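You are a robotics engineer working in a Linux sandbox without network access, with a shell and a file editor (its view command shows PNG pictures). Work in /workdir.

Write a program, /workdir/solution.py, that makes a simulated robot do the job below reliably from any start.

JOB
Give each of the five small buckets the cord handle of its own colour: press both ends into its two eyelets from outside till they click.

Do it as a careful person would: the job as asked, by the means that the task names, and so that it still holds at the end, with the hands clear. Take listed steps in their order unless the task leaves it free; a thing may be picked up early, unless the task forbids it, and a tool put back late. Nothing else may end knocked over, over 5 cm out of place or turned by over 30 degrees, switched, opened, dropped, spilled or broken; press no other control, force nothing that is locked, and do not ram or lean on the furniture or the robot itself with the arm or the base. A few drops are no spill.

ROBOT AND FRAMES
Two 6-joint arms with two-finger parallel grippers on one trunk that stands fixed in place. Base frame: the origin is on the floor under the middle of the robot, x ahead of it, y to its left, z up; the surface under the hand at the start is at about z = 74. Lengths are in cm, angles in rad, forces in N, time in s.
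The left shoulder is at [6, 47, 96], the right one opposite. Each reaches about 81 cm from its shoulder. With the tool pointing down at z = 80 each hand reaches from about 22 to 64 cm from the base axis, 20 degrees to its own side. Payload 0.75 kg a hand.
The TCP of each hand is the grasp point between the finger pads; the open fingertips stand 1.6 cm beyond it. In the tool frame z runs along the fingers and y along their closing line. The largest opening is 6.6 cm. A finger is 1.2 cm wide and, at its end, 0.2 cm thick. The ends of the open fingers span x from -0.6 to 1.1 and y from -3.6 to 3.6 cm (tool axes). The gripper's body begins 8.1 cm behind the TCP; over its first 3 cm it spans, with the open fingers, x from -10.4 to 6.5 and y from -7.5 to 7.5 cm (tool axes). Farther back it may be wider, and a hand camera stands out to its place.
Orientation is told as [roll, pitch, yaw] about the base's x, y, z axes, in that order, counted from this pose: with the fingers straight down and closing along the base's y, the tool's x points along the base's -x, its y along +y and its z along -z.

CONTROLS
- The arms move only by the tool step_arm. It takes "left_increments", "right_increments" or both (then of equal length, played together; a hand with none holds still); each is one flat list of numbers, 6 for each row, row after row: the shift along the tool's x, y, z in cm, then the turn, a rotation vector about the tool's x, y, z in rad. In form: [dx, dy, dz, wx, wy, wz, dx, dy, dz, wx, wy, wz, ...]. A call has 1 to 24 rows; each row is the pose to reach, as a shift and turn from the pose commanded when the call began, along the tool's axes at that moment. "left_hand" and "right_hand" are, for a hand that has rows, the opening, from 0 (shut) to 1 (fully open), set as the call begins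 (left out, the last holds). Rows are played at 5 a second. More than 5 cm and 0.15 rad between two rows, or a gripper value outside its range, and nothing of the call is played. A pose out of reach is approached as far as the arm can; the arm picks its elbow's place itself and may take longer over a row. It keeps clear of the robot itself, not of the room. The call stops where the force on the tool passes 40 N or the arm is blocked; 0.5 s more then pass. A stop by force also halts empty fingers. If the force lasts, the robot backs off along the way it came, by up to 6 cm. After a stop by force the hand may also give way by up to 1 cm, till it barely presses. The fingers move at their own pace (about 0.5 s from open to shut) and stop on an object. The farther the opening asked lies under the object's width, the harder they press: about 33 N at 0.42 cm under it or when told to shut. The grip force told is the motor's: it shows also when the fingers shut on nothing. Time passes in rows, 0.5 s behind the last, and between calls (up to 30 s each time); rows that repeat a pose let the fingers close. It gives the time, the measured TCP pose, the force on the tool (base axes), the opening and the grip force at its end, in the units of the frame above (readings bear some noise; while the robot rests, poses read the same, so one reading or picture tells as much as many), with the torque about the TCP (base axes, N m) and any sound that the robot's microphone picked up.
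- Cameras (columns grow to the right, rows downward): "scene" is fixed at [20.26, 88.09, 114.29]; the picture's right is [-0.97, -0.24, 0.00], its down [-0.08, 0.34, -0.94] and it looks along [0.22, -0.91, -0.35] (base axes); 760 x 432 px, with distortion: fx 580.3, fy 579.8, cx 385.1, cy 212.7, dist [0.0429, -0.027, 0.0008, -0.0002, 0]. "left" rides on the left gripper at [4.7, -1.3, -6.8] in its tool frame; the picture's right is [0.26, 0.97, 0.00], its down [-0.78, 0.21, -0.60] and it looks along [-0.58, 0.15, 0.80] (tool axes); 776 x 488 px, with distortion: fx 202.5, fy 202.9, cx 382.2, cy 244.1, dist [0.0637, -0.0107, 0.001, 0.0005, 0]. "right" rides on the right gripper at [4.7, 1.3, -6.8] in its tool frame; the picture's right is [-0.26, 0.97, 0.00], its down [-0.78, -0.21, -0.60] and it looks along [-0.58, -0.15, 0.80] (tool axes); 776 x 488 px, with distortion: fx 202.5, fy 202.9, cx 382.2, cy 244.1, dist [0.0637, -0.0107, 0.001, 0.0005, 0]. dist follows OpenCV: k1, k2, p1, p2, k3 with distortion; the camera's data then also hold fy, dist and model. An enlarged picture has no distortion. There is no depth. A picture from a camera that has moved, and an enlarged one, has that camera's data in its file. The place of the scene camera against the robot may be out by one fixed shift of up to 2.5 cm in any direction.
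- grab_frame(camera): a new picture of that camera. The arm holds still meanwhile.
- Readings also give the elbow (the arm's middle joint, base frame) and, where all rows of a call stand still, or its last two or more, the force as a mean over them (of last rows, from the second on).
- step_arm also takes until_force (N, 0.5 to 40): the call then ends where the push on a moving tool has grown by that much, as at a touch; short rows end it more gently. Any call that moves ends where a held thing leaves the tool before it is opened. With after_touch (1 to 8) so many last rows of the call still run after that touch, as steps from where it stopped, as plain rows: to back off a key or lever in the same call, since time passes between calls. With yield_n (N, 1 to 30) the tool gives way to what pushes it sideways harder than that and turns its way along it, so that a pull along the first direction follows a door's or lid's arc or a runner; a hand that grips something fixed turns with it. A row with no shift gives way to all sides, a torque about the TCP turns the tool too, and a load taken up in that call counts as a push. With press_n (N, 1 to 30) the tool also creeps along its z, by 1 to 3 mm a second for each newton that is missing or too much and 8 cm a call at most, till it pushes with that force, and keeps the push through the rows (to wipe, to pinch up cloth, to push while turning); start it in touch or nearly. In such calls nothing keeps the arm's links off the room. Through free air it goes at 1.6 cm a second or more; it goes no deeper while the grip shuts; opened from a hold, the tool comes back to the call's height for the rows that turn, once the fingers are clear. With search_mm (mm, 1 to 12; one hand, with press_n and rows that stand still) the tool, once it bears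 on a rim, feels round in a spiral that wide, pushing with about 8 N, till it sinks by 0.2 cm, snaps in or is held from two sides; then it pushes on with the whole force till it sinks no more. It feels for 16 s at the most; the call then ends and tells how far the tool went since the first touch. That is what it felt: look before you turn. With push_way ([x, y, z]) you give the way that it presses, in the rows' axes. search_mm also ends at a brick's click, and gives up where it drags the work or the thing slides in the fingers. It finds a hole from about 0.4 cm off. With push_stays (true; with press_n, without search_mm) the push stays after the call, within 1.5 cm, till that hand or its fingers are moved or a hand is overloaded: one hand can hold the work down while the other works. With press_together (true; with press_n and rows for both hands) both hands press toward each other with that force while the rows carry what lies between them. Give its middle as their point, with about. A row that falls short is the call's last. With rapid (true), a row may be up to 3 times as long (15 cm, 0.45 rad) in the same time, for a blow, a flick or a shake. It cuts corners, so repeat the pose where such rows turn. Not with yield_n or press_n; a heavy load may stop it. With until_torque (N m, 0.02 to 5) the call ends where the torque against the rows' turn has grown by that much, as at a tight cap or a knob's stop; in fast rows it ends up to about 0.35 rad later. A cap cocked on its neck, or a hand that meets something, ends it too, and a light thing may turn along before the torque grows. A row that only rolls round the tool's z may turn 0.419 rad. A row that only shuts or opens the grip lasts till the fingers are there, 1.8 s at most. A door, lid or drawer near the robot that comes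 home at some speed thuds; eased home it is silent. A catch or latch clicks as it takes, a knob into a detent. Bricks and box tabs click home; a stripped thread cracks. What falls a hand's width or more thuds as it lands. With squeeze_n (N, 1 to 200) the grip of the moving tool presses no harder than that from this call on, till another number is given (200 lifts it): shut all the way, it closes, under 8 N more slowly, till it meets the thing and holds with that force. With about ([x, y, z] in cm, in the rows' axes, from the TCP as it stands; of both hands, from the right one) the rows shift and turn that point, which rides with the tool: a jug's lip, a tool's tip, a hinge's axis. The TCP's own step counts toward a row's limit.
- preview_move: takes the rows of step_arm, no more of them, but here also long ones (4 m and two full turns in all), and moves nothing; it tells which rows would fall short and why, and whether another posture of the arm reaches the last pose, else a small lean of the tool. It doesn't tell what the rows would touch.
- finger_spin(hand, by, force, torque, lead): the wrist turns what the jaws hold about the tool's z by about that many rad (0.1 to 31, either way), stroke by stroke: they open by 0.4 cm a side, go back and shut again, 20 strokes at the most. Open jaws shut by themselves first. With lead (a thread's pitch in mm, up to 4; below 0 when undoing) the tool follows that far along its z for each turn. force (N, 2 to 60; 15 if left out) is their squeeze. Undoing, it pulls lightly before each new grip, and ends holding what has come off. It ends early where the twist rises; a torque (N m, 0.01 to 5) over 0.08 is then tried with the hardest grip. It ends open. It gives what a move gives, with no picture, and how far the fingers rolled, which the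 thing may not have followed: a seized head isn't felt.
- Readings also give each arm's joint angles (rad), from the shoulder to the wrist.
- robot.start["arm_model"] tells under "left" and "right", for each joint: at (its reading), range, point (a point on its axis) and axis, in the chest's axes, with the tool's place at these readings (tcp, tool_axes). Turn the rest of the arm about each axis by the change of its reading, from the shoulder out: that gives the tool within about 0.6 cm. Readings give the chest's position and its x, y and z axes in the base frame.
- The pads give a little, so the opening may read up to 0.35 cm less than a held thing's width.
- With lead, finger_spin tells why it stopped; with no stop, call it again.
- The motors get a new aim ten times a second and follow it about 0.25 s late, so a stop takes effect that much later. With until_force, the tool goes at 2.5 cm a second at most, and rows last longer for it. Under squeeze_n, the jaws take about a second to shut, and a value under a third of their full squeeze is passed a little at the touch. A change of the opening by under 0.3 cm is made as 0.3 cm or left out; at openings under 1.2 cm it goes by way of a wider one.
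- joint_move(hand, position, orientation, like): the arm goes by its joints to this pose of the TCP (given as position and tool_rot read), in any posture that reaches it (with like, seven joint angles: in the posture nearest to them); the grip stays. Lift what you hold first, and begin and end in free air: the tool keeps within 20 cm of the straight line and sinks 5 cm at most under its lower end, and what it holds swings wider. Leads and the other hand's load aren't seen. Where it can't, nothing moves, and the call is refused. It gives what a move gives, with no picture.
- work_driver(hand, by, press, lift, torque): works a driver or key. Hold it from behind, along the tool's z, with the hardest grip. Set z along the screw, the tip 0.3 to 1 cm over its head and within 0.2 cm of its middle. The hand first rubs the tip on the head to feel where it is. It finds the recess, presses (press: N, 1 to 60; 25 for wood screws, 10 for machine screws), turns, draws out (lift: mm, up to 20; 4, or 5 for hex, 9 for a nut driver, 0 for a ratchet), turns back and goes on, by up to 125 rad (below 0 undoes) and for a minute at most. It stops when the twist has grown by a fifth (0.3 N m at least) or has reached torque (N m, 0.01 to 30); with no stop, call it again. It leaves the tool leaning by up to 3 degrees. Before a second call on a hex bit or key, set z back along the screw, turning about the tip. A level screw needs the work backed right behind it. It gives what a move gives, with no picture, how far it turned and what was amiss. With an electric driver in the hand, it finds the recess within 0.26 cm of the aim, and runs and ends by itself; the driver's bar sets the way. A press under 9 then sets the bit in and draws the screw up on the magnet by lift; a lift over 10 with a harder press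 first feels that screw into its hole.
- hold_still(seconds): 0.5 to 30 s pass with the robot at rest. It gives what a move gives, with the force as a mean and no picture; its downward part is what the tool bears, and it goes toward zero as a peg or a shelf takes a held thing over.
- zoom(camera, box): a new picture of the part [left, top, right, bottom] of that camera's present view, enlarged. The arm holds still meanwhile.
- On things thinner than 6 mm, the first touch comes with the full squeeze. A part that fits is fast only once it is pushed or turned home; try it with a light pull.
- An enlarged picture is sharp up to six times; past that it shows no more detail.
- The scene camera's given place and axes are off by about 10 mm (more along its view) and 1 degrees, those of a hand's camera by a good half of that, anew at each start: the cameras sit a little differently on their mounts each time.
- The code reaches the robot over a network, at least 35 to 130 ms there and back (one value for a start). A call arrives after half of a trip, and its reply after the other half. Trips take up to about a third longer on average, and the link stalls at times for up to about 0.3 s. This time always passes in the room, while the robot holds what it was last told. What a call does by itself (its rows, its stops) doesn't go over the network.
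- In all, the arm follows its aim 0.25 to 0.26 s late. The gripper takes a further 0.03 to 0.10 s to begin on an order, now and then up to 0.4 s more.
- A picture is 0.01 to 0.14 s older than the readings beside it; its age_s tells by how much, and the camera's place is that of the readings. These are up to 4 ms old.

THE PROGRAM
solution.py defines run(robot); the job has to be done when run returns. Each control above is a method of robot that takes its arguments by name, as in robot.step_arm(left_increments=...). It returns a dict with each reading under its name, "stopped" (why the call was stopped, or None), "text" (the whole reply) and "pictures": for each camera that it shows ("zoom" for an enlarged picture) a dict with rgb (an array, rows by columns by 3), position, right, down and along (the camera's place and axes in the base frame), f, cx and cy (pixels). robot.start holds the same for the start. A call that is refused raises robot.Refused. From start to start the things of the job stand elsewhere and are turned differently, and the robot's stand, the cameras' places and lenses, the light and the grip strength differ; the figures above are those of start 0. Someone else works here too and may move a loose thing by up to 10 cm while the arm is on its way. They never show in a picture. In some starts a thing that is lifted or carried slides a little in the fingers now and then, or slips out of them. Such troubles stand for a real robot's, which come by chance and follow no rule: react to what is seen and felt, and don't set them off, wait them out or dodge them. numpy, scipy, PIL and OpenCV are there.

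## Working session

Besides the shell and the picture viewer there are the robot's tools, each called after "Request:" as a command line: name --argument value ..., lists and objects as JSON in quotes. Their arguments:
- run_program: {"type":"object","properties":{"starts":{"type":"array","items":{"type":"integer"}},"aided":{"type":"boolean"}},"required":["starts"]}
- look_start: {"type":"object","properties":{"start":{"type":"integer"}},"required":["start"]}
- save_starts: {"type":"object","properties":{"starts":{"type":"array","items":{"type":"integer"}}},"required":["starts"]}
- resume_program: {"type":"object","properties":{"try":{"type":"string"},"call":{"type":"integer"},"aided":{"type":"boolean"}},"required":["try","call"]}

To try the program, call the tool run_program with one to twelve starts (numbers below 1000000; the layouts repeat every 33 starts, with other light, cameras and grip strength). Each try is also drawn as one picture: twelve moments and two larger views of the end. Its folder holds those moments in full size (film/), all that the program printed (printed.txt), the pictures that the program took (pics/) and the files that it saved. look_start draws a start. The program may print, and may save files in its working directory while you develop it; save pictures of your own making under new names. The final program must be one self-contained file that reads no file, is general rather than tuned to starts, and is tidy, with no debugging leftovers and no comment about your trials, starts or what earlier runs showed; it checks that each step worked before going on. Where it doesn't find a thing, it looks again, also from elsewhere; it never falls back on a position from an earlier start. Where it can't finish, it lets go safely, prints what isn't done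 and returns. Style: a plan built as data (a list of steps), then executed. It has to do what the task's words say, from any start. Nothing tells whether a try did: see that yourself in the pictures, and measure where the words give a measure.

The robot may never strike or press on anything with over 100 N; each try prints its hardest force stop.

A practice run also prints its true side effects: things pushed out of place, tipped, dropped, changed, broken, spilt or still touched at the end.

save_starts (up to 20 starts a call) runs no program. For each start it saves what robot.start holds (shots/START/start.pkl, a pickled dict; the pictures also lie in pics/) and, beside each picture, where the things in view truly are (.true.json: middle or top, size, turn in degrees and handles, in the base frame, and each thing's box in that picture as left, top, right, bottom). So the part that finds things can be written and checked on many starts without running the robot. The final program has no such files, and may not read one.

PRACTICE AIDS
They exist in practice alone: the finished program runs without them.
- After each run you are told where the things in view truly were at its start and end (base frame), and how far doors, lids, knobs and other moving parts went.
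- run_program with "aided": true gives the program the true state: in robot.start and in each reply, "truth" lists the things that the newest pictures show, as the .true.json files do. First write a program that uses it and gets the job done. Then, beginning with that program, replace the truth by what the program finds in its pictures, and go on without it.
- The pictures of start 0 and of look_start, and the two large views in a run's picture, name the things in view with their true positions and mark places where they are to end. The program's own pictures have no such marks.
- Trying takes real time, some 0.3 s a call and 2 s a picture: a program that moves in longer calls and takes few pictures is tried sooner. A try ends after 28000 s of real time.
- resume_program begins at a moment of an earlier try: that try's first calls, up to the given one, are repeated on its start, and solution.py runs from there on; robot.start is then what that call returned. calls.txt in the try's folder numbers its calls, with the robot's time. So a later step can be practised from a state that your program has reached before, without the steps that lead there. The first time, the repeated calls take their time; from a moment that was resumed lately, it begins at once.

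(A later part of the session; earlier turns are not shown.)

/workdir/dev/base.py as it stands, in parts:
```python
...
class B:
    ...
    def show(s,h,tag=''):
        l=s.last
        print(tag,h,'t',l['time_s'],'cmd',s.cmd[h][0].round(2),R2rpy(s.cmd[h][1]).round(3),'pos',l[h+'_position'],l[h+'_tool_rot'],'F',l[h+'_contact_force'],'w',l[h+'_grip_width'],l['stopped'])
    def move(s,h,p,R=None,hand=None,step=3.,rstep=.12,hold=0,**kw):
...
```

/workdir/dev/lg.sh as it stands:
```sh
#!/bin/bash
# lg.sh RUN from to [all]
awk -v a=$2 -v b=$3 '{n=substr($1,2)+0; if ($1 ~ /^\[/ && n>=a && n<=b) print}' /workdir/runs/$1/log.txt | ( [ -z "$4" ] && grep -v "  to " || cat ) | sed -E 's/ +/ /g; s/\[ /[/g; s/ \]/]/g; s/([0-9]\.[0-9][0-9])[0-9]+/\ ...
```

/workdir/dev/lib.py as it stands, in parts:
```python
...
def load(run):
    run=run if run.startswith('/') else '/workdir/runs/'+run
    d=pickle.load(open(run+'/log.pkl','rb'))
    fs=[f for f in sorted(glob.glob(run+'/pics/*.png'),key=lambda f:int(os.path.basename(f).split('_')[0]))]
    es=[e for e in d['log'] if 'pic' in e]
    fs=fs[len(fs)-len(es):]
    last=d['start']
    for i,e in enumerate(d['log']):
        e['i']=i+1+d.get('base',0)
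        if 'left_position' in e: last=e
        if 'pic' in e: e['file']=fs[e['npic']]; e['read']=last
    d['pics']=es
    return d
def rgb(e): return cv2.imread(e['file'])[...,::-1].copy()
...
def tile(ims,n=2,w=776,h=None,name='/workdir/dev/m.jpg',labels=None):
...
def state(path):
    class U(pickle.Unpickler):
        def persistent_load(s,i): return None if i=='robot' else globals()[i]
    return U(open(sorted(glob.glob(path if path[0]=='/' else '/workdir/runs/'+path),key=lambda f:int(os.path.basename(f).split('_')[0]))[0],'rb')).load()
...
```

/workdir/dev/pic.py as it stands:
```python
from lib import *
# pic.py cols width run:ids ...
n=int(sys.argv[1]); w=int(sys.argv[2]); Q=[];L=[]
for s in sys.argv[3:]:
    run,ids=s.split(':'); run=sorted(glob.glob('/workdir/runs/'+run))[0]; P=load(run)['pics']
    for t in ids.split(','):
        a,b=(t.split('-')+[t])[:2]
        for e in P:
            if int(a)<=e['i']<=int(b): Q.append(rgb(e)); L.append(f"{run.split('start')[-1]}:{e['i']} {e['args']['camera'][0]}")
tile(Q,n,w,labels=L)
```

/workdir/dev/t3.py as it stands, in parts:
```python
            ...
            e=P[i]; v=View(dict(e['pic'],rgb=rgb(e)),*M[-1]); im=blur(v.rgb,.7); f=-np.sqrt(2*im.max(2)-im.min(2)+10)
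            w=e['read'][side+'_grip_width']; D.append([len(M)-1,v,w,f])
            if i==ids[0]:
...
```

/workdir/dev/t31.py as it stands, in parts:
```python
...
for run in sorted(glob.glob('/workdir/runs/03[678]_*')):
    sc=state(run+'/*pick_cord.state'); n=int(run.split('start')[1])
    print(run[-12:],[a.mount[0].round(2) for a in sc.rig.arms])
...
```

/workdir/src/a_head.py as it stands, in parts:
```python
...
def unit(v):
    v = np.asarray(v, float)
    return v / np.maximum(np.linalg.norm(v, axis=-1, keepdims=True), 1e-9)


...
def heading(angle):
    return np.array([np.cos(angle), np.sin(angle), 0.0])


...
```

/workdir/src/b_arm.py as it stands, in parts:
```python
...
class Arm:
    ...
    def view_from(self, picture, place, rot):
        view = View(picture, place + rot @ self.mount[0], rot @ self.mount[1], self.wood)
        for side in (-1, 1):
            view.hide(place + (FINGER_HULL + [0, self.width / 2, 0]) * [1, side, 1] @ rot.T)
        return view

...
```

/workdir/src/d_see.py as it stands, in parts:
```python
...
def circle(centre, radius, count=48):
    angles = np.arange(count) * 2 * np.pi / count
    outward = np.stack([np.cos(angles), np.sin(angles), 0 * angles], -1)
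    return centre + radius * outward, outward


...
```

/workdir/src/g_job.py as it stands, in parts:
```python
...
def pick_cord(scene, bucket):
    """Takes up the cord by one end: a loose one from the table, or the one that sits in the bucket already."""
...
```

```bash
cd /workdir/dev; cat > t32.py <<'EOF'
from lib import *
Q=[];L=[]
for run,ids in (('038_start133',(100,101,109)),('038_start138',(81,82,92)),('038_start140',(82,83,91)),('038_start137',())):
    d=load(run); rig=state(run+'/*pick_cord.state').rig
    if not ids: ids=[int(l[1:l.index(']')]) for l in open('/workdir/runs/'+run+'/log.txt') if 'held right' in l][:3]
    for e in d['pics']:
        if e['i'] in ids:
            rig.reading=e['read']; a=getattr(rig,e['args']['camera']); v=a.view_from(dict(e['pic'],rgb=rgb(e)),np.zeros(3),np.eye(3))
            im=(np.sqrt(v.rgb/255)*255).astype(np.uint8).copy()
            cs,_=cv2.findContours(v.hidden.astype(np.uint8),cv2.RETR_LIST,cv2.CHAIN_APPROX_NONE); cv2.drawContours(im,cs,-1,(0,255,255),2)
            Q.append(im);L.append(run[-3:]+':'+str(e['i']))
tile(Q,4,420,labels=L)
EOF
OMP_NUM_THREADS=1 python3 t32.py; cd ..; dev/lg.sh 038_start132 850 866 1; grep TROUBLE runs/038_start132/log.txt | sed -n 4p;  dev/lg.sh 038_start132 885 910; echo; dev/lg.sh 038_start137 215 228 1;  grep TROUBLE runs/038_start137/log.txt | head -3
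```

```text
[851] to left [48.4 23.9 87.5] err [-0.03 0.23 -0.12] F [1. 0.1 -1.8] w 2.81
[852] to left [48.4 24.2 93.] err [-0.04 0.02 -0.02] F [-0.6 -1.1 -2.3] w 2.81
[853] to left [41.7 21.2 95.6] err [-0.05 0. 0.1] F [3.7 -3.7 -0.1] w 6.59
[854] sight black [51.66 17.89 84.50] [0.00 0.00 1.] 1.0 eye 0.39 2.86
[854] STATE purple_make_room cpu 115 t 1159.2
[854] STATE purple_pick_cord cpu 115 t 1159.2
[854] pick plan 8.0, 'right', [29.92, -3.43, 74.63], 0.2, 0
[855] to left [30. 42. 102.] err [0.03 0.05 0.16] F [3.1 0.2 0.5] w 6.59
[856] to right [30.6 -4.6 93.] err [0.33 -0. 0.02] F [-2.9 -4.9 -0.4] w 2.81
[858] to right [30.8 -4.9 80.6] err [0.06 -0.08 0.05] F [0.5 0.6 1.6] w 2.81
[859] plug 0.81 0 [29.33 -3.44 74.49] [-0.58 0.80 0.03] in hand [-0.81 0.53 6.44] [-0.98 0.10 0.15]
[860] to right [30.4 -4.9 77.2] err [-0.01 -0.1 -0.18] F [0.2 0.4 1.] w 2.81
[861] plug 0.76 0 [29.3 -3.45 74.47] [-0.59 0.80 0.01] in hand [-1.22 -0.03 2.92] [-0.97 0.01 0.22]
[862] to right [30.1 -4.5 75.4] err [0.07 -0.04 0.14] F [-4.4 -7.8 6.5] w 2.27
[863] plug 0.74 0 [29.27 -3.48 74.43] [-0.59 0.80 0.03] in hand [-1.12 0.08 1.34] [-0.98 -0.00 0.17]
[864] TROUBLE purple pick_cord a move was stopped: stopped in row 1 right hand: the force on the tool passed its limit at 40 N the readings are from after the stop; the commanded pose is now
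[864] STATE purple_recover cpu 118 t 1173.4
[866] to right [30.1 -4.5 93.] err [-0.02 0.05 0.8] F [0.1 0.6 -1.6] w 1.22
[864] TROUBLE purple pick_cord a move was stopped: stopped in row 1 (right hand): the force on the tool passed its limit at 40 N (the readings are from after the stop); the commanded pose is now the measured one
[890] plug 0.71 0 [29.54 2.14 74.51] [-0.85 0.51 0.03] in hand [-1.71 0.27 6.44] [-0.99 -0.01 0.05]
[892] plug 0.72 0 [29.51 2.24 74.48] [-0.86 0.50 0.02] in hand [-1.05 0.19 2.76] [-0.99 0.00 0.12]
[894] plug 0.72 0 [29.53 2.20 74.5] [-0.85 0.51 0.02] in hand [-1.17 0.09 1.21] [-0.99 -0.00 0.09]
[895] shut 1.12 32.5
[896] held left [-1.18 -0.00 1.19] [-0.99 -0.01 0.11] 0.6 fault 0.47
[900] STATE purple_bring_bucket cpu 125 t 1234.7
[904] sight purple [44.83 -33.90 84.49] [0.00 -0.00 1.] 0.98 eye 0.9 2.78
[904] spot 0.0, [34. , 0. , 84.55], 1.57, -0.25
[904] carry plan 2.38, -2.45, 1, 0.25, [[39. , -19.5 , 84.55], -0.60, [34. , 0. , 84.55], -1.20]
[907] rim [-0.28 -0.13 0.00] 0.27
[907] TROUBLE purple bring_bucket the purple bucket is not where it was
[907] STATE purple_recover cpu 126 t 1245.2

[215] to left [50.5 40.9 87.4] err [0.06 -0.22 -0.04] F [-0.9 -0.5 -1.8] w 2.75
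[216] to left [50.6 40.7 93.] err [-0.04 0.02 0.] F [-0.8 0.2 -2.9] w 2.75
[217] to left [35.2 36.1 95.5] err [0.08 -0.08 0.06] F [3.5 -1.7 0.3] w 6.55
[218] sight green [43.49 40.54 84.39] [-0. 0.00 1.] 1.0 eye 0.31 -2.53
[218] STATE yellow_make_room cpu 41 t 298.5
[218] STATE yellow_pick_cord cpu 41 t 298.5
[218] pick plan 2.0, 'left', [27.3 , 36.18, 74.63], 0.3, 0
[219] to left [27.3 34.8 93.] err [0.06 -0.07 0.12] F [0.7 -0.8 0.8] w 2.75
[221] to left [27.3 34.2 80.4] err [0.04 0.03 0.1] F [0. -0.1 1.1] w 2.75
[222] plug 0.78 0 [26.75 37. 74.61] [0.02 1. 0.00] in hand [-0.88 0.60 6.44] [-0.95 -0.01 0.28]
[223] to left [26.7 35. 77.2] err [0.12 -0.08 0.15] F [1.9 -1.6 0.8] w 2.75
[224] plug 0.77 0 [26.76 36.95 74.67] [0.03 0.99 0.01] in hand [-1.10 0.12 3.15] [-0.95 -0.01 0.28]
[225] to left [26.7 35.6 75.4] err [0.12 -0.2 0.34] F [-1.7 -2.6 17.3] w 2.2
[226] plug 0.8 0 [26.77 36.92 74.70] [0.03 0.99 0.00] in hand [-1.16 0.11 1.48] [-0.95 -0. 0.30]
[227] TROUBLE yellow pick_cord a move was stopped: stopped in row 1 left hand: the force on the tool passed its limit at 40 N the readings are from after the stop; the commanded pose is now 
[227] STATE yellow_recover cpu 43 t 307.7
[227] TROUBLE yellow pick_cord a move was stopped: stopped in row 1 (left hand): the force on the tool passed its limit at 40 N (the readings are from after the stop); the commanded pose is now the measured one
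[257] TROUBLE yellow pick_cord a move was stopped: stopped in row 1 (left hand): the force on the tool passed its limit at 40 N (the readings are from after the stop); the commanded pose is now the measured one
[452] TROUBLE black press_ends_in a move was stopped: stopped in row 7 (right hand): the force on the tool passed its limit at 40 N (the readings are from after the stop); the commanded pose is now the measured one
```

View /workdir/dev/m.jpg

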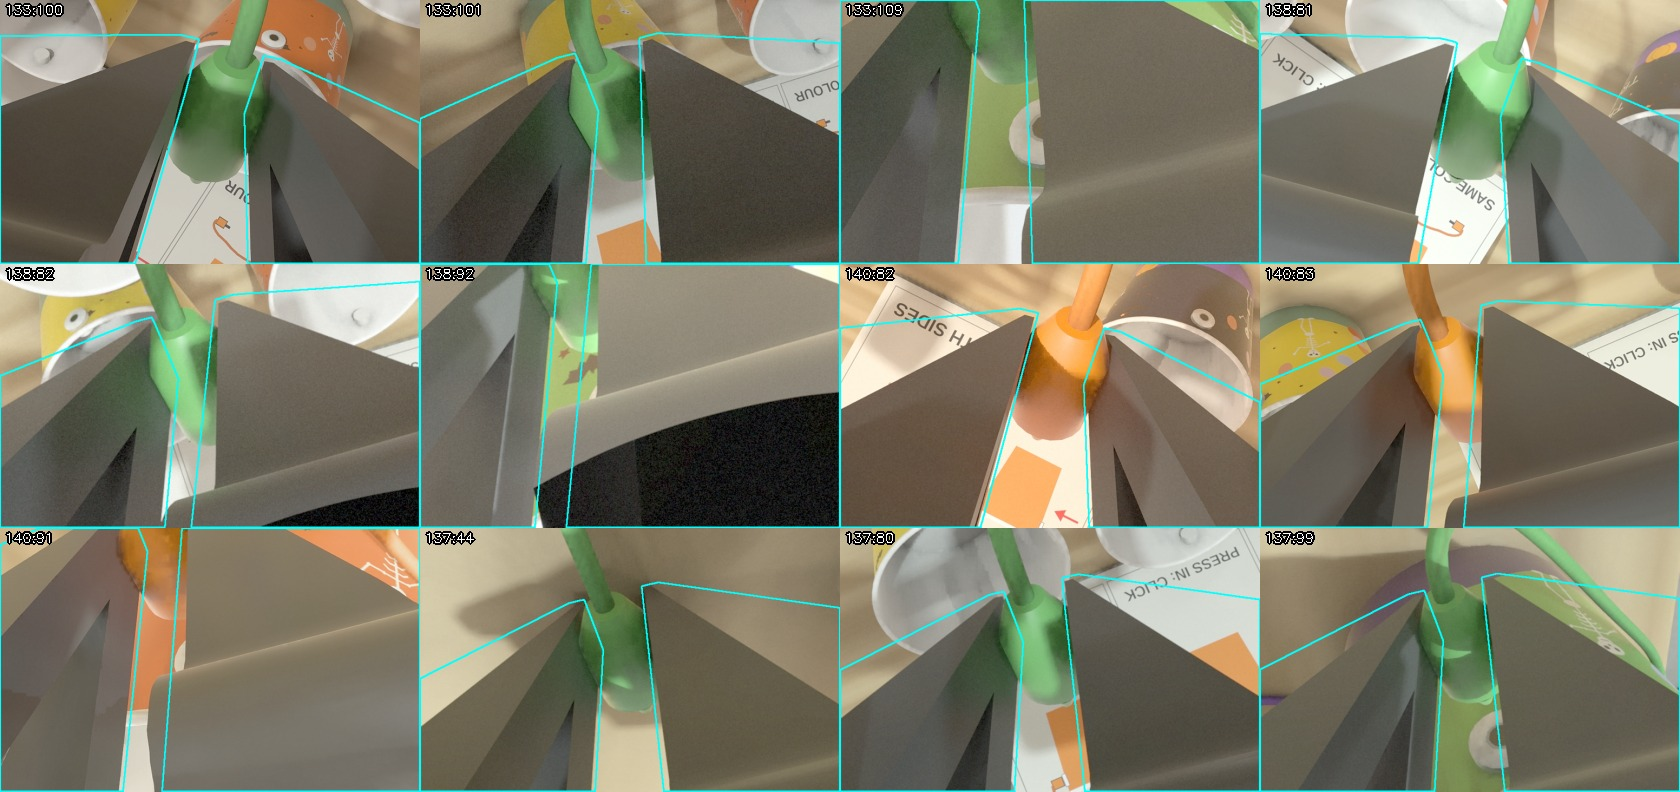

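```bash
cd /workdir/dev; cat > t33.py <<'EOF'
from lib import *
P={('133',109):dict(k=(204,188),c=(186,208),u=(192,0),l=(181,262)),('138',81):dict(k=(156,214),c=(158,218),l=(153,262)),('138',82):dict(k=(216,223),c=(167,239),l=(161,262)),
('138',91):dict(k=(189,118),c=(193,122),l=(157,262),u=(210,0)),('138',92):dict(k=(177,133),c=(126,153),l=(114,224),u=(179,0)),('140',83):dict(k=(221,222),c=(190,236),l=(185,262)),('140',91):dict(k=(185,141),c=(151,155),l=(150,262),u=(187,0))}
R=[]
for (n,i),pts in P.items():
    run='038_start'+n; d=load(run); rig=state(run+'/*pick_cord.state').rig; e=[e for e in d['pics'] if e['i']==i][0]
    rig.reading=e['read']; a=getattr(rig,e['args']['camera']); v=a.view_from(dict(e['pic'],rgb=rgb(e)),np.zeros(3),np.eye(3))
    s=v.size[0]/420; m=np.array([1,-a.sign,1])
    for k,p in pts.items(): R.append((k,v.place*m-[0,a.width/2,0],unit(v.axes@np.r_[(np.array(p)*s-v.middle)/v.focal,1])*m))
f=least_squares(lambda x:np.concatenate([np.cross(x-o,r) for k,o,r in R if k=='c']),[1,1,-4]); print('corner',f.x,f.fun.round(2))
C=f.x; T=np.array([.505,-.005,1.6])
def linedist(a,b,o,r): return (a-o)@unit(np.cross(b-a,r))
f=least_squares(lambda x:[linedist(T,np.r_[x,-4.5],o,r) for k,o,r in R if k in 'ku'],[1,1]); print('edge1 at -4.5',f.x,f.fun.round(2))
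f=least_squares(lambda x:[linedist(C,np.r_[x,-6.5],o,r) for k,o,r in R if k in 'l'],[1,1]); print('edge2 at -6.5',f.x,f.fun.round(2))
import re
for run in sorted(glob.glob('/workdir/runs/038_*')):
    d=load(run); L=d['log']; st=''
    for l in open(run+'/log.txt'):
        if 'STATE' in l: st=l
        if 'pick_cord' in st and ('shut' in l or '40 N' in l):
            i=int(l[1:l.index(']')]); e=L[i-1]; s='left' if 'left_hand' in e['args'] else 'right'; p=L[i-2]['read']
            print(run[-3:],i,p[s+'_contact_force'],e[s+'_contact_force'],(np.array(e[s+'_position'])-p[s+'_position']).round(2),e[s+'_grip_width'],'STOP'*bool(e['stopped']))
EOF
OMP_NUM_THREADS=1 python3 t33.py
```

```text
corner [ 2.264  0.661 -4.597] [-0.02  0.04 -0.02 -0.01 -0.01 -0.01 -0.01  0.02  0.   -0.   -0.01 -0.    0.01  0.    0.01  0.01 -0.    0.    0.03 -0.03  0.02]
edge1 at -4.5 [1.715 0.669] [ 0.02 -0.01  0.01 -0.02  0.01 -0.06 -0.    0.   -0.    0.    0.01]
edge2 at -6.5 [2.703 0.909] [ 0.01  0.02  0.01 -0.    0.02  0.02 -0.02]
132 43 [0.2, 1.7, 7.7] [2.4, 1.7, 10.7] [ 0.08  0.   -0.06] 1.12 
132 367 [-1.5, -0.3, 10.6] [-1.2, 0.8, 11.6] [0.04 0.   0.  ] 1.12 
132 503 [0.4, -0.5, 1.6] [-0.3, -1.7, 13.1] [-0.04  0.02 -0.01] 1.12 
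132 670 [1.9, 1.0, 20.3] [3.2, 0.1, 8.7] [ 0.03 -0.06 -0.04] 1.12 
132 864 [-4.4, -7.8, 6.5] [-1.1, -1.2, 1.8] [-0.09  0.03 -0.01] 1.12 STOP
132 895 [0.1, -1.1, 0.7] [2.2, -2.6, 8.7] [ 0.   0.  -0.1] 1.12 
133 43 [1.8, 1.1, 1.1] [1.7, 0.8, 7.5] [-0.02 -0.01 -0.05] 1.15 
133 821 [-5.1, 1.1, 12.4] [-8.8, 0.4, 19.2] [-0.19 -0.13 -0.04] 1.12 
133 990 [-5.6, 1.1, 6.0] [-4.6, 0.8, 7.4] [ 0.17 -0.02  0.  ] 1.12 
133 1750 [1.0, -5.1, 15.5] [-2.1, -1.5, 12.2] [-0.25 -0.06 -0.08] 1.12 
133 2534 [3.0, -3.2, 5.0] [4.1, -2.4, 3.6] [ 0.    0.11 -0.1 ] 1.12 
134 44 [0.6, -0.7, 9.0] [-0.8, 0.2, 9.4] [-0.02  0.   -0.01] 1.13 
134 147 [0.4, 3.3, 16.4] [-5.4, 0.1, 18.5] [-0.27 -0.06 -0.02] 1.11 
134 289 [3.1, 0.2, 9.9] [2.4, 0.0, 8.0] [-0.02  0.02 -0.18] 1.11 
134 412 [-0.3, -0.6, 8.6] [-1.3, -1.6, 13.9] [0.   0.02 0.  ] 1.11 
134 529 [1.2, -0.2, 6.8] [1.7, 0.5, 8.2] [ 0.05  0.03 -0.07] 1.11 
135 43 [0.3, 3.0, 14.7] [-1.0, 2.4, 13.7] [-0.08  0.   -0.1 ] 1.15 
135 150 [0.9, 1.7, 4.1] [2.4, 1.7, 4.1] [ 0.02 -0.05  0.02] 1.15 
135 278 [1.2, 1.8, 10.2] [-1.5, 1.4, 6.2] [-0.18 -0.02  0.01] 1.11 
135 459 [-0.2, -0.1, 6.4] [-4.4, 0.1, 13.4] [-0.09  0.05  0.  ] 1.11 
135 648 [-0.6, -9.8, 23.0] [2.5, -4.5, 13.6] [-0.02  0.23 -0.03] 1.11 
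136 48 [-1.6, 3.3, 0.1] [-0.5, 1.1, 0.2] [ 0.01 -0.04  0.02] 1.15 
136 198 [-1.7, -0.8, 9.1] [1.7, 0.3, 13.0] [ 0.05 -0.02 -0.06] 1.15 
136 309 [1.3, 0.6, 9.3] [0.1, 0.8, 8.2] [-0.16  0.07  0.  ] 1.15 
136 433 [-1.2, -1.1, 10.7] [-2.8, -2.8, 16.9] [-0.11 -0.1  -0.04] 1.15 
136 603 [2.8, 0.2, 14.4] [2.8, 0.1, 10.6] [ 0.09  0.09 -0.09] 1.13 
137 43 [1.3, 1.4, 9.8] [-2.1, 0.1, 13.8] [-0.11 -0.04  0.  ] 1.12 
137 227 [-1.7, -2.6, 17.3] [-5.6, 0.3, -0.8] [-0.36  0.03  0.  ] 1.75 STOP
137 257 [-10.3, 1.3, 14.6] [-3.3, 0.1, 9.9] [-0.05  0.09  0.02] 1.12 STOP
137 306 [-2.6, 6.3, 12.3] [1.8, 0.8, 0.2] [ 0.04 -0.28 -0.01] 1.12 
138 43 [0.2, 1.7, 14.6] [1.2, 2.0, 13.8] [ 0.12 -0.04  0.01] 1.11 
138 805 [-7.9, 1.2, 8.7] [-7.6, 2.2, 12.2] [0.   0.01 0.  ] 1.14 
139 45 [2.8, 2.8, 1.8] [-1.0, -0.9, 0.5] [ 0.02 -0.07  0.02] 1.08 
139 164 [1.0, 1.9, 12.8] [2.9, 0.7, 11.1] [ 0.06  0.02 -0.09] 1.1 
139 448 [-0.3, -1.9, 14.7] [0.2, -2.6, 15.7] [-0.01  0.01  0.  ] 1.1 
139 624 [2.2, 1.5, 6.6] [2.2, 2.8, 6.6] [-0.08 -0.03 -0.01] 1.15 
139 745 [-1.0, -1.8, 14.5] [-5.2, 0.3, 14.4] [-0.1  -0.02  0.01] 1.1 
140 44 [-0.7, 0.8, 9.3] [0.0, 0.1, 12.3] [0.03 0.   0.  ] 1.12 
141 43 [-0.3, -0.5, 13.5] [0.3, 2.6, 11.4] [-0.01  0.04 -0.04] 1.12 
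141 150 [0.8, 0.6, 5.3] [3.1, 2.0, 5.3] [-0.05 -0.01  0.  ] 1.12 
141 471 [-0.4, -0.6, 8.7] [0.2, -0.3, 6.8] [ 0.04  0.1  -0.03] 1.15 
141 590 [-0.5, -1.0, 7.7] [0.9, -2.5, 9.1] [ 0.11 -0.01  0.02] 1.12 
141 694 [-2.7, -5.9, 1.9] [-1.6, -4.4, 0.8] [0.05 0.08 0.02] 1.12 
142 43 [-10.3, -5.9, 11.6] [-6.2, -3.7, 11.7] [0.22 0.09 0.  ] 1.12 
142 167 [0.6, -1.8, 1.7] [0.5, -1.9, 6.6] [-0.02  0.01 -0.09] 1.12 
142 340 [1.0, -0.5, 2.2] [-4.7, -1.3, 12.9] [-0.3   0.04 -0.02] 1.12 
142 443 [0.9, 1.3, 4.9] [0.8, 1.9, 10.4] [ 0.04  0.01 -0.01] 1.12 
142 639 [-5.3, 2.1, 1.1] [-1.6, 1.0, 2.8] [ 0.05  0.01 -0.01] 1.12 
```

```bash
cd /workdir; for r in runs/038_*; do awk '/STATE/{st=$3} /held/ && st ~ /pick_cord/ {print}' $r/log.txt | sed -E 's/ +/ /g; s/\[ /[/g' | awk '{printf "%s %s| ", $6, $NF}'; echo; done; dev/lg.sh 038_start135 278 330; echo; dev/lg.sh 038_start135 476 484;  dev/lg.sh 038_start135 650 657; dev/lg.sh 038_start138 806 814;  dev/lg.sh 038_start132 56 66; dev/lg.sh 038_start132 372 379
```

```text
1.439] 0.62| 1.294] 0.21| 1.129] 0.32| 1.535] 0.87| 1.19 0.47| 
1.4 0.75| 1.418] 0.62| 1.33 0.29| 1.217] 0.8| 1.465] 0.66| 
1.232] 0.18| 1.014] 0.52| 1.256] 0.7| 1.206] 0.05| 1.425] 0.52| 
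1.356] 0.36| 1.167] 0.27| 1.182] 0.06| 1.272] 0.23| 1.006] 1.36| 
1.21 0.19| 1.392] 0.49| 1.305] 0.33| 1.15 0.41| 1.267] 0.44| 
1.081] 0.16| 1.138] 0.43| 
1.331] 0.25| 1.28 0.23| 
1.496] 0.99| 1.413] 0.53| 1.271] 0.17| 1.102] 0.26| 1.313] 0.25| 
1.252] 0.23| 
1.279] 0.43| 1.147] 0.21| 1.219] 0.89| 1.236] 0.14| 1.23 0.38| 
1.397] 0.47| 1.096] 0.5| 1.064] 0.3| 1.241] 0.19| 1.534] 1.07| 
[278] shut 1.11 28.7
[279] held right [-1.10 -0.00 1.18] [-0.97 -0.01 0.20] 0.4 fault 0.06
[282] STATE black_bring_bucket cpu 46 t 421.1
[286] sight black [48.06 -3.52 84.86] [0.00 0.00 1.] 1.0 eye 0.88 -2.84
[286] spot 0.0, [31.5 , 0. , 84.55], 1.57, -0.25
[286] carry plan None
[286] TROUBLE black bring_bucket the black bucket cannot be brought
[286] STATE black_recover cpu 47 t 425.5
[296] STATE black_make_room cpu 48 t 437.0
[296] STATE black_pick_cord cpu 48 t 437.0
[296] STATE black_bring_bucket cpu 48 t 437.0
[300] sight black [50.71 29.19 84.49] [0.01 0.01 1.] 0.92 eye 0.62 2.78
[300] spot 0.0, [34.5 , 0. , 84.55], 1.57, 0.25
[300] carry plan 2.93, 0.7, 1, 0.25, [[30.5 , 25. , 84.55], -1.20, [34.5 , 0. , 84.55], -1.20]
[303] rim [-0.11 -0.32 -0.05] 0.67
[305] shut 0.18
[314] sight black [34.51 0.07 84.83] [0.00 0.01 1.] 0.92 eye 0.95 1.55
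[314] ready? [34.51 0.07 84.55] 1.55 0.0 6.0
[314] STATE black_take_both_ends cpu 49 t 468.0
[320] plug 0.75 0 [35.33 -14.47 97.57] [0.00 -0.04 -0.99] in hand [1.38 -0.03 10.44] [-0.96 -0.02 0.25]
[322] plug 0.84 0 [35.30 -14.29 97.49] [0.03 0.01 -0.99] in hand [-0.92 0.21 4.57] [-0.99 -0.02 0.13]
[324] plug 0.82 0 [35.38 -13.95 97.54] [0.03 0.00 -0.99] in hand [-0.94 0.04 0.70] [-0.97 -0.00 0.20]
[325] TROUBLE black take_both_ends a move was stopped: stopped in row 5 left hand: the arm was blocked; the commanded pose is now the measured one
[325] STATE black_recover cpu 51 t 487.5

[483] sight orange [46.98 13.57 84.63] [0.00 0.00 1.] 0.81 eye 0.94 -3.05
[483] spot 2.49, [28.5 , -14. , 84.55], 1.87, 0.25
[483] carry plan None
[483] TROUBLE orange bring_bucket the orange bucket cannot be brought
[483] STATE orange_recover cpu 74 t 718.3
[652] STATE yellow_bring_bucket cpu 115 t 982.9
[656] sight yellow [47.93 -3.89 84.50] [-0.00 0. 1.] 0.96 eye 0.94 -2.84
[656] spot 2.19, [28.5 , -16. , 84.55], 1.57, 0.25
[656] carry plan None
[656] TROUBLE yellow bring_bucket the yellow bucket cannot be brought
[656] STATE yellow_recover cpu 116 t 987.8
[806] held left [-1.20 0.00 1.28] [-0.98 0.00 0.18] 0.7 fault 0.23
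[809] STATE yellow_bring_bucket cpu 88 t 747.1
[813] sight yellow [52.61 -12.02 84.43] [0.00 0.00 1.] 0.69 eye 0.92 -2.95
[813] spot 2.73, [31. , 12. , 84.55], 1.57, -0.25
[813] carry plan None
[813] TROUBLE yellow bring_bucket the yellow bucket cannot be brought
[813] STATE yellow_recover cpu 90 t 753.1
[56] shut 0.14
[65] sight green [40.61 9.51 84.52] [0.00 -0.00 1.] 0.98 eye 0.98 1.43
[65] ready? [40.61 9.51 84.55] 1.43 inf 7.73
[65] TROUBLE green bring_bucket the green bucket does not stand as it should
[65] STATE green_recover cpu 23 t 113.4
[375] sight orange [51.85 2.84 84.50] [0.00 -0.00 1.] 0.88 eye 0.96 -3.07
[375] spot 0.19, [36. , 7. , 84.55], 1.57, -0.25
[375] carry plan 6.37, 1.1, 1, 0.5, [[43.92, 4.92, 84.55], 0.75, [36. , 7. , 84.55], 1.50]
[378] rim [0.03 -0.17 -0.00] 0.29
[378] TROUBLE orange bring_bucket the orange bucket is not where it was
[378] STATE orange_recover cpu 53 t 518.8
```

```bash
cd /workdir/dev; cat >> lib.py <<'EOF'
def drawscene(S):
    im=np.full((300,750,3),200,np.uint8); px=lambda p:(int((75-p[1])*5),int((75-p[0])*5))
    C=dict(green=(0,160,0),yellow=(230,210,0),orange=(255,100,0),purple=(130,0,200),black=(0,0,0))
    cv2.rectangle(im,px((S.near,S.sides[0])),px((90,S.sides[1])),(100,60,0))
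    for y,x in zip(*S.far): cv2.circle(im,px((x,y)),0,(0,0,255))
    for b in S.buckets:
        for p in b.cord: cv2.circle(im,px(p),0,C[b.colour])
        if b.place is not None:
            cv2.circle(im,px(b.place),30,C[b.colour],2); cv2.line(im,px(b.place-8*heading(b.angle)),px(b.place+8*heading(b.angle)),C[b.colour],1+b.seated)
        for p,r in b.ends: cv2.line(im,px(p),px(p+3*r[:,0]),(255,0,0),1); cv2.circle(im,px(p-r[:,0]),7,C[b.colour],1)
    return im
EOF
cat > sc.py <<'EOF'
from lib import *
# sc.py RUN/STATEGLOB ...
tile([drawscene(state(a+'*.state')) for a in sys.argv[1:]],3,570,228,labels=sys.argv[1:],name='/workdir/dev/s.jpg')
EOF
python3 sc.py 038_start135/34_ 038_start135/282_ 038_start135/286_ 038_start135/296_ 038_start135/483_ 038_start135/656_ 038_start138/813_ 038_start132/65_ 038_start132/907_; python3 pic.py 4 420 038_start135:283-286,298-300 038_start132:378,907,854 038_start137:218; python3 -c "
import cv2,numpy as np
a=cv2.imread('s.jpg');b=cv2.imread('m.jpg');cv2.imwrite('m.jpg',np.vstack([a[:,:1680],b]))"
```

```text
(no output)
```

View /workdir/dev/m.jpg

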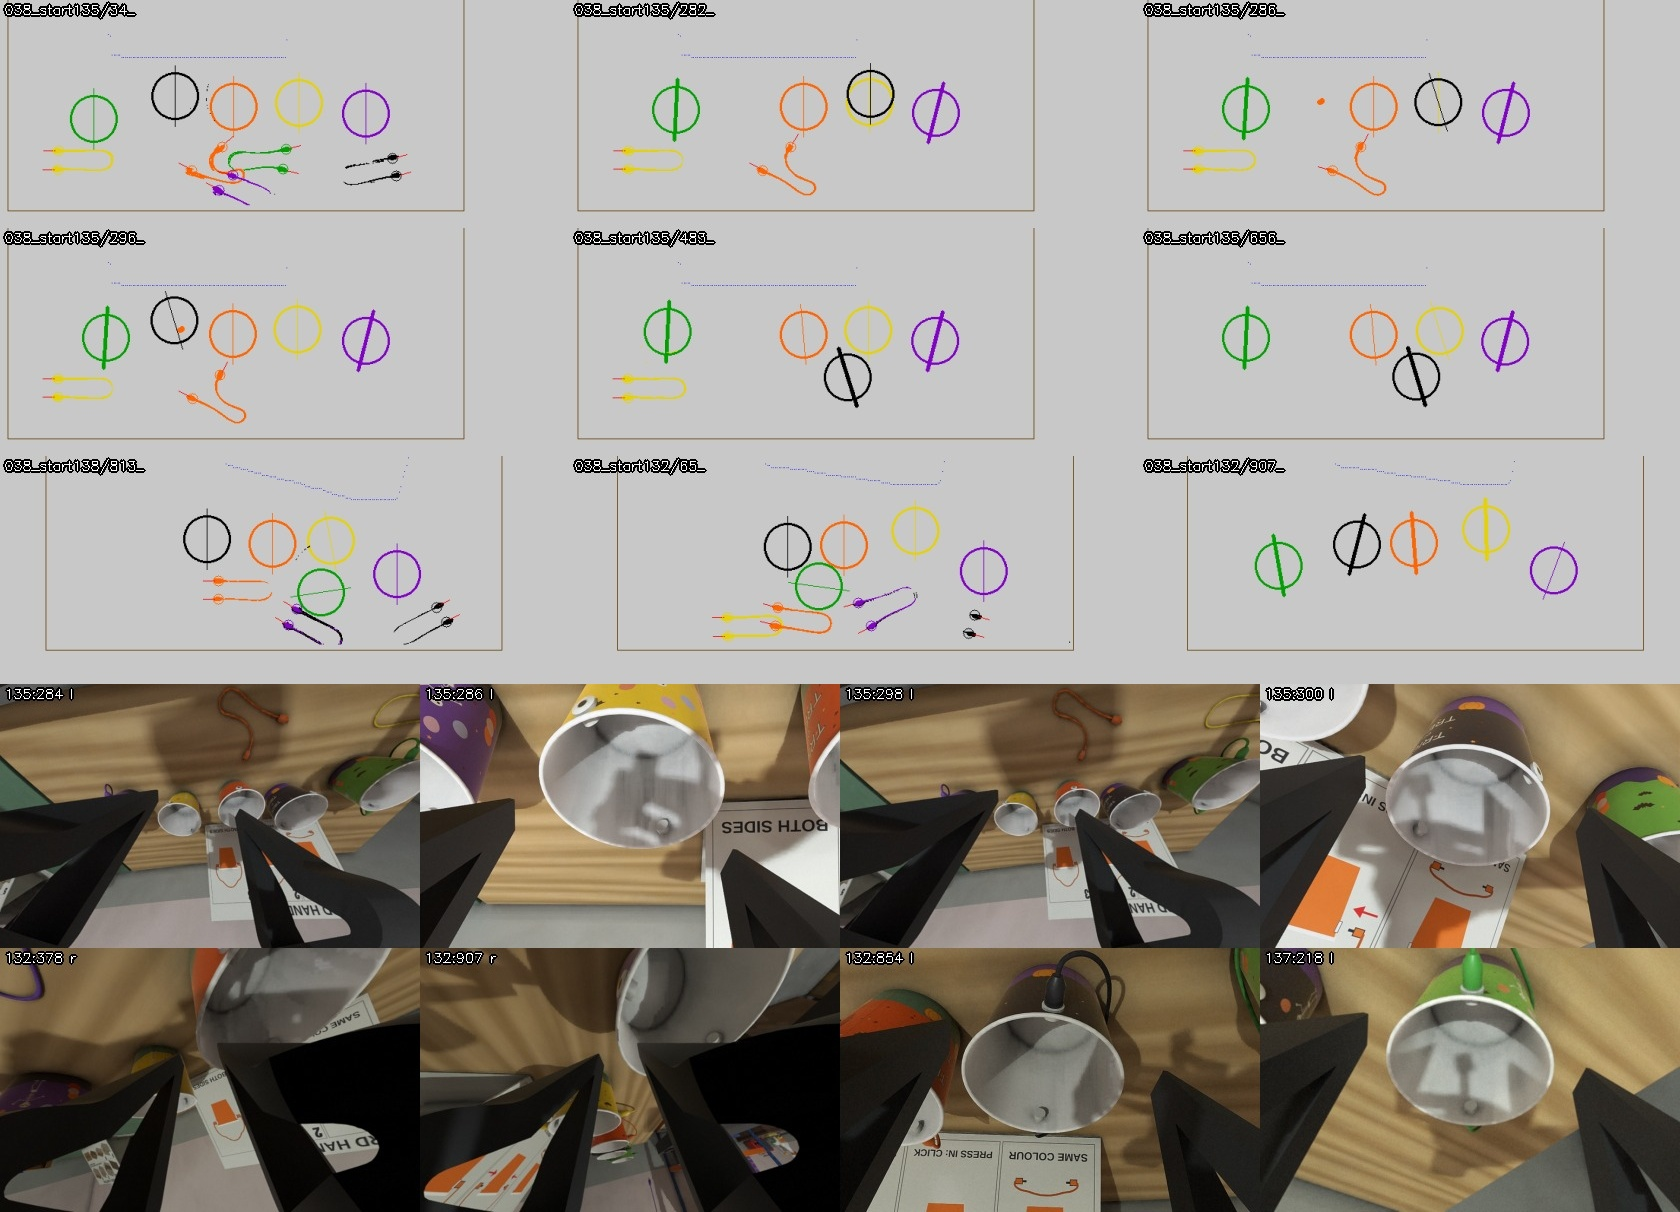

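```bash
cd /workdir; dev/lg.sh 038_start137 296 470 | grep -v -E "ready|squeeze|washer" | cut -c1-150 | head -120
```

```text
[297] plug 0.83 0 [34.89 -41.87 74.47] [0.47 -0.87 0.00] in hand [-0.93 0.20 6.79] [-0.97 -0.02 0.20]
[299] plug 0.73 0 [34.87 -41.79 74.51] [0.48 -0.87 0.02] in hand [-0.83 -0.03 3.08] [-0.98 0.01 0.17]
[301] plug 0.73 0 [34.86 -41.87 74.48] [0.48 -0.87 0.00] in hand [-1.04 -0.09 1.58] [-0.97 -0.00 0.21]
[303] plug 0.71 0 [34.87 -42.06 74.37] [0.49 -0.87 0.01] in hand [-1.15 -0.19 1.67] [-0.98 -0.01 0.20]
[305] plug 0.68 0 [34.90 -41.98 74.37] [0.5 -0.86 0.01] in hand [-1.09 -0.22 1.57] [-0.98 -0.01 0.19]
[306] shut 1.12 27.9
[307] held right [-0.95 -0.00 1.13] [-0.98 -0.00 0.17] 0.46 fault 0.43
[310] STATE black_bring_bucket cpu 63 t 423.6
[314] sight black [53.02 23.13 84.44] [-0.00 -0.00 1.] 0.88 eye 0.78 2.67
[314] spot 0.42, [32.5 , -9. , 84.55], 1.57, 0.25
[314] carry plan 2.79, 1.1, 1, 0.25, [[38.5 , 13. , 84.55], -0.0, [32.5 , -9. , 84.55], -1.09]
[317] rim [-0.15 -0.23 -0.08] 0.67
[319] shut 0.1
[328] sight black [32.27 -9.22 84.27] [0.00 -0.00 1.] 0.96 eye 0.96 1.47
[328] STATE black_take_both_ends cpu 65 t 449.8
[334] plug 0.69 0 [34.88 -14.52 96.02] [0.05 0.06 -0.99] in hand [-0.17 0.16 10.73] [-0.98 -0.05 0.13]
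[336] plug 0.8 0 [34.91 -13.63 96.42] [0.02 0.06 -0.99] in hand [-0.98 -0.24 3.66] [-0.97 0.02 0.20]
[338] plug 0.85 0 [34.94 -13.48 96.62] [0.04 0.02 -0.99] in hand [-0.82 -0.03 0.91] [-0.97 -0.01 0.24]
[340] plug 0.86 0 [34.90 -13.50 96.63] [0.04 0.02 -0.99] in hand [-1.01 -0.12 1.05] [-0.97 -0.02 0.23]
[341] shut 1.12 27.9
[342] held left [-1.03 0.00 1.04] [-0.97 -0.00 0.24] 0.72 fault 0.25
[344] held left [-1.06 -0.00 1.08] [-0.97 -0.01 0.24] 0.7 fault 0.23
[345] held right [-0.97 -0.00 1.17] [-0.98 -0.00 0.17] 0.62 fault 0.37
[345] STATE black_press_ends_in cpu 67 t 474.1
[348] eyelet left [32.82 -3.14 82.96] [0.11 0.99 0.01] 45 0.92 rel [-1.38 -6.87 -8.25]
[349] eyelet right [31.40 -14.77 83.31] [-0.13 -0.99 0.00] 45 0.98 rel [-2.10 6.64 -7.84]
[352] eyelet left [32.95 -3.23 82.95] [0.12 0.99 0.00] 41 0.92 rel [-1.43 -0.16 -0.03]
[353] eyelet right [31.49 -14.84 83.23] [-0.15 -0.98 0.00] 18 0.17 rel [-1.45 -0.10 -0.06]
[354] eyelet left [32.92 -3.22 82.96] [0.12 0.99 0.00] 42 0.92 rel [-1.42 -0.13 -0.02]
[355] eyelet right [31.47 -14.97 83.33] [-0.14 -0.99 0.00] 17 0.17 rel [-1.32 -0.09 0.04]
[357] eyelet left [32.82 -3.11 83.01] [0.11 0.99 0.00] 45 0.94 rel [-1.59 -6.69 -7.94]
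[358] eyelet right [31.44 -14.68 83.23] [-0.13 -0.99 0.01] 45 0.96 rel [-1.72 7.33 -8.00]
[361] eyelet left [32.97 -3.24 82.94] [0.11 0.99 0.00] 38 0.89 rel [-1.49 -0.03 -0.03]
[362] eyelet right [31.49 -14.90 83.27] [-0.14 -0.98 0.01] 18 0.17 rel [-1.60 -0.01 0.08]
[363] eyelet left [32.94 -3.19 82.93] [0.11 0.99 0.00] 40 0.89 rel [-1.44 0.00 -0.04]
[364] eyelet right [31.51 -14.73 83.12] [-0.15 -0.98 0.01] 18 0.17 rel [-1.77 -0.04 -0.06]
[366] eyelet left [32.82 -3.14 82.98] [0.11 0.99 0.00] 45 0.95 rel [-1.58 -6.73 -7.96]
[367] eyelet right [31.50 -14.76 83.21] [-0.13 -0.99 0.01] 44 0.97 rel [-1.55 6.78 -8.01]
[370] eyelet left [32.97 -3.24 82.95] [0.12 0.99 0.00] 43 0.91 rel [-1.49 -0.10 -0.01]
[371] eyelet right [31.52 -14.77 83.22] [-0.15 -0.98 0.01] 18 0.2 rel [-1.46 -0.02 0.12]
[372] eyelet left [32.95 -3.2 82.97] [0.12 0.99 0.00] 42 0.89 rel [-1.45 -0.06 0.01]
[373] eyelet right [31.51 -14.68 83.14] [-0.16 -0.98 0.01] 18 0.17 rel [-1.55 -0.05 0.05]
[375] eyelet left [32.80 -3.11 82.99] [0.11 0.99 0.00] 45 0.94 rel [-1.41 -6.65 -8.01]
[376] eyelet right [31.46 -14.72 83.25] [-0.13 -0.99 0.01] 44 0.97 rel [-1.73 7.01 -8.03]
[379] eyelet left [32.96 -3.29 82.91] [0.11 0.99 0.00] 39 0.79 rel [-1.50 0.01 -0.24]
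[380] eyelet right [31.44 -14.81 83.26] [-0.15 -0.98 0.01] 18 0.17 rel [-1.35 -0.05 0.12]
[381] eyelet left [32.95 -3.27 82.92] [0.11 0.99 0.00] 38 0.76 rel [-1.48 0.03 -0.23]
[382] eyelet right [31.43 -14.72 83.18] [-0.15 -0.98 0.01] 18 0.17 rel [-1.43 -0.08 0.05]
[384] eyelet left [32.82 -3.14 82.97] [0.11 0.99 0.00] 45 0.93 rel [-1.31 -6.80 -7.93]
[385] eyelet right [31.52 -14.74 83.12] [-0.12 -0.99 0.00] 44 0.93 rel [-1.29 6.91 -7.93]
[388] eyelet left [32.92 -3.21 82.96] [0.12 0.99 0.00] 42 0.92 rel [-1.37 -0.18 -0.08]
[389] eyelet right [31.50 -14.69 83.14] [-0.15 -0.98 0.00] 15 0.17 rel [-1.46 -0.14 0.01]
[390] eyelet left [32.92 -3.22 82.95] [0.12 0.99 0.00] 43 0.92 rel [-1.38 -0.17 -0.09]
[391] eyelet right [31.46 -14.97 83.37] [-0.12 -0.99 0.00] 14 0.17 rel [-1.18 -0.11 0.24]
[393] eyelet left [32.85 -3.16 82.95] [0.11 0.99 0.01] 45 0.92 rel [-1.40 -6.89 -8.05]
[394] eyelet right [31.49 -14.75 83.15] [-0.12 -0.99 0.00] 44 0.94 rel [-1.34 7.01 -7.94]
[397] eyelet left [32.95 -3.24 82.94] [0.11 0.99 0.00] 41 0.86 rel [-1.48 -0.14 -0.23]
[398] eyelet right [31.50 -14.76 83.16] [-0.15 -0.98 0.00] 20 0.26 rel [-1.32 -0.05 0.00]
[399] eyelet left [32.93 -3.23 82.94] [0.11 0.99 0.00] 41 0.86 rel [-1.48 -0.13 -0.23]
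[400] eyelet right [31.49 -14.77 83.16] [-0.15 -0.98 0.00] 20 0.26 rel [-1.31 -0.06 0.01]
[402] eyelet left [32.81 -3.13 82.96] [0.11 0.99 0.00] 45 0.88 rel [-1.32 -6.98 -7.80]
[403] eyelet right [31.47 -14.73 83.14] [-0.13 -0.99 0.01] 44 0.94 rel [-1.47 7.07 -8.07]
[406] eyelet left [32.93 -3.20 82.98] [0.12 0.99 0.00] 45 0.94 rel [-1.44 -0.19 0.06]
[407] eyelet right [31.51 -14.69 83.14] [-0.15 -0.98 0.01] 18 0.17 rel [-1.51 -0.05 0.08]
[408] eyelet left [32.92 -3.19 83.00] [0.12 0.99 0.00] 45 0.94 rel [-1.42 -0.18 0.08]
[409] eyelet right [31.50 -14.71 83.15] [-0.16 -0.98 0.01] 18 0.17 rel [-1.50 -0.06 0.09]
[411] eyelet left [32.82 -3.15 82.96] [0.11 0.99 0.00] 45 0.94 rel [-1.54 -6.84 -7.90]
[412] eyelet right [31.46 -14.73 83.18] [-0.12 -0.99 0.00] 45 0.94 rel [-1.22 6.98 -7.79]
[415] eyelet left [32.96 -3.22 82.95] [0.12 0.99 0.00] 42 0.92 rel [-1.37 -0.14 0.04]
[416] eyelet right [31.52 -14.70 83.16] [-0.15 -0.98 0.00] 18 0.17 rel [-1.44 -0.06 0.14]
[417] eyelet left [32.96 -3.22 82.94] [0.11 0.99 0.00] 42 0.92 rel [-1.37 -0.13 0.02]
[418] eyelet right [31.5 -14.87 83.28] [-0.14 -0.99 0.00] 18 0.17 rel [-1.27 -0.04 0.26]
[420] eyelet left [32.83 -3.15 82.96] [0.11 0.99 0.01] 45 0.95 rel [-1.57 -6.85 -8.10]
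[421] eyelet right [31.43 -14.77 83.25] [-0.13 -0.99 0.01] 44 0.98 rel [-1.83 6.81 -7.91]
[424] eyelet left [32.95 -3.23 82.92] [0.12 0.99 0.01] 40 0.89 rel [-1.4 -0.07 -0.06]
[425] eyelet right [31.53 -14.70 83.15] [-0.16 -0.98 0.01] 22 0.43 rel [-1.46 -0.04 -0.22]
[426] held left [-1.06 0.02 1.06] [-0.97 -0. 0.23] 0.54 fault 0.21
[427] held right [-1.03 -0.02 1.19] [-0.98 0.00 0.15] 0.56 fault 0.26
[430] eyelet left [32.98 -3.30 82.91] [0.11 0.99 0.01] 33 0.7 rel [-0.94 0.11 -0.05]
[431] eyelet right [31.57 -14.57 83.03] [-0.17 -0.98 0.01] 24 0.49 rel [-1.04 0.08 -0.09]
[437] ENTER 2 [0.04, 0.11] [[0.16, -0.02, 0.04], [0.21, 0.02, 0.06]] [[-0.09, -0.32, -0.07], [-0.30, 0.04 , -0.18]]
[441] HEARD snap
[443] RESULT black 1
[444] BACK 1.0 -1.13 1.06
[445] BACK 0.6 -0.07 0.6
[446] eyelet left [32.22 -3.99 83.95] [0.02 1. 0.01] 12 0.2 rel [-1.10 0.14 0.97]
[447] eyelet right [31.29 -13.26 82.86] [-0.18 -0.98 0.01] 20 0.39 rel [-1.41 -0.10 -0.3]
[447] FAST left
[448] eyelet right [31.30 -13.20 82.80] [-0.19 -0.98 0.01] 20 0.39 rel [-1.47 -0.11 -0.36]
[450] eyelet right [31.14 -13.60 83.07] [-0.11 -0.99 -0.00] 44 0.93 rel [-0.54 6.83 -7.82]
[452] TROUBLE black press_ends_in a move was stopped: stopped in row 7 right hand: the force on the tool passed its limit at 40 N the readings are fro
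[452] STATE black_recover cpu 77 t 564.9
[455] STATE black_make_room cpu 77 t 571.9
[455] STATE black_pick_cord cpu 78 t 571.9
[455] STATE black_bring_bucket cpu 78 t 571.9
[455] STATE black_take_both_ends cpu 78 t 571.9
[456] held left [-1.09 -0.02 0.73] [-0.99 -0.02 -0.05] 0.34 fault 1.39
[457] held right [-1.06 -0.01 1.17] [-0.99 0.02 0.06] 0.64 fault 0.75
[465] plug 0.84 0 [35.51 15.17 97.23] [0.08 -0.06 -0.99] in hand [-2.7 2.38 10.85] [-0.99 0.04 0.08]
[467] plug 0.06 0 [35.51 15.45 96.80] [0.11 -0.10 -0.98] in hand [-4.46 1.88 4.83] [-0.99 -0.00 0.11]
[467] TROUBLE black take_both_ends the black cord's end is not where it was
[467] STATE black_recover cpu 81 t 590.1
```

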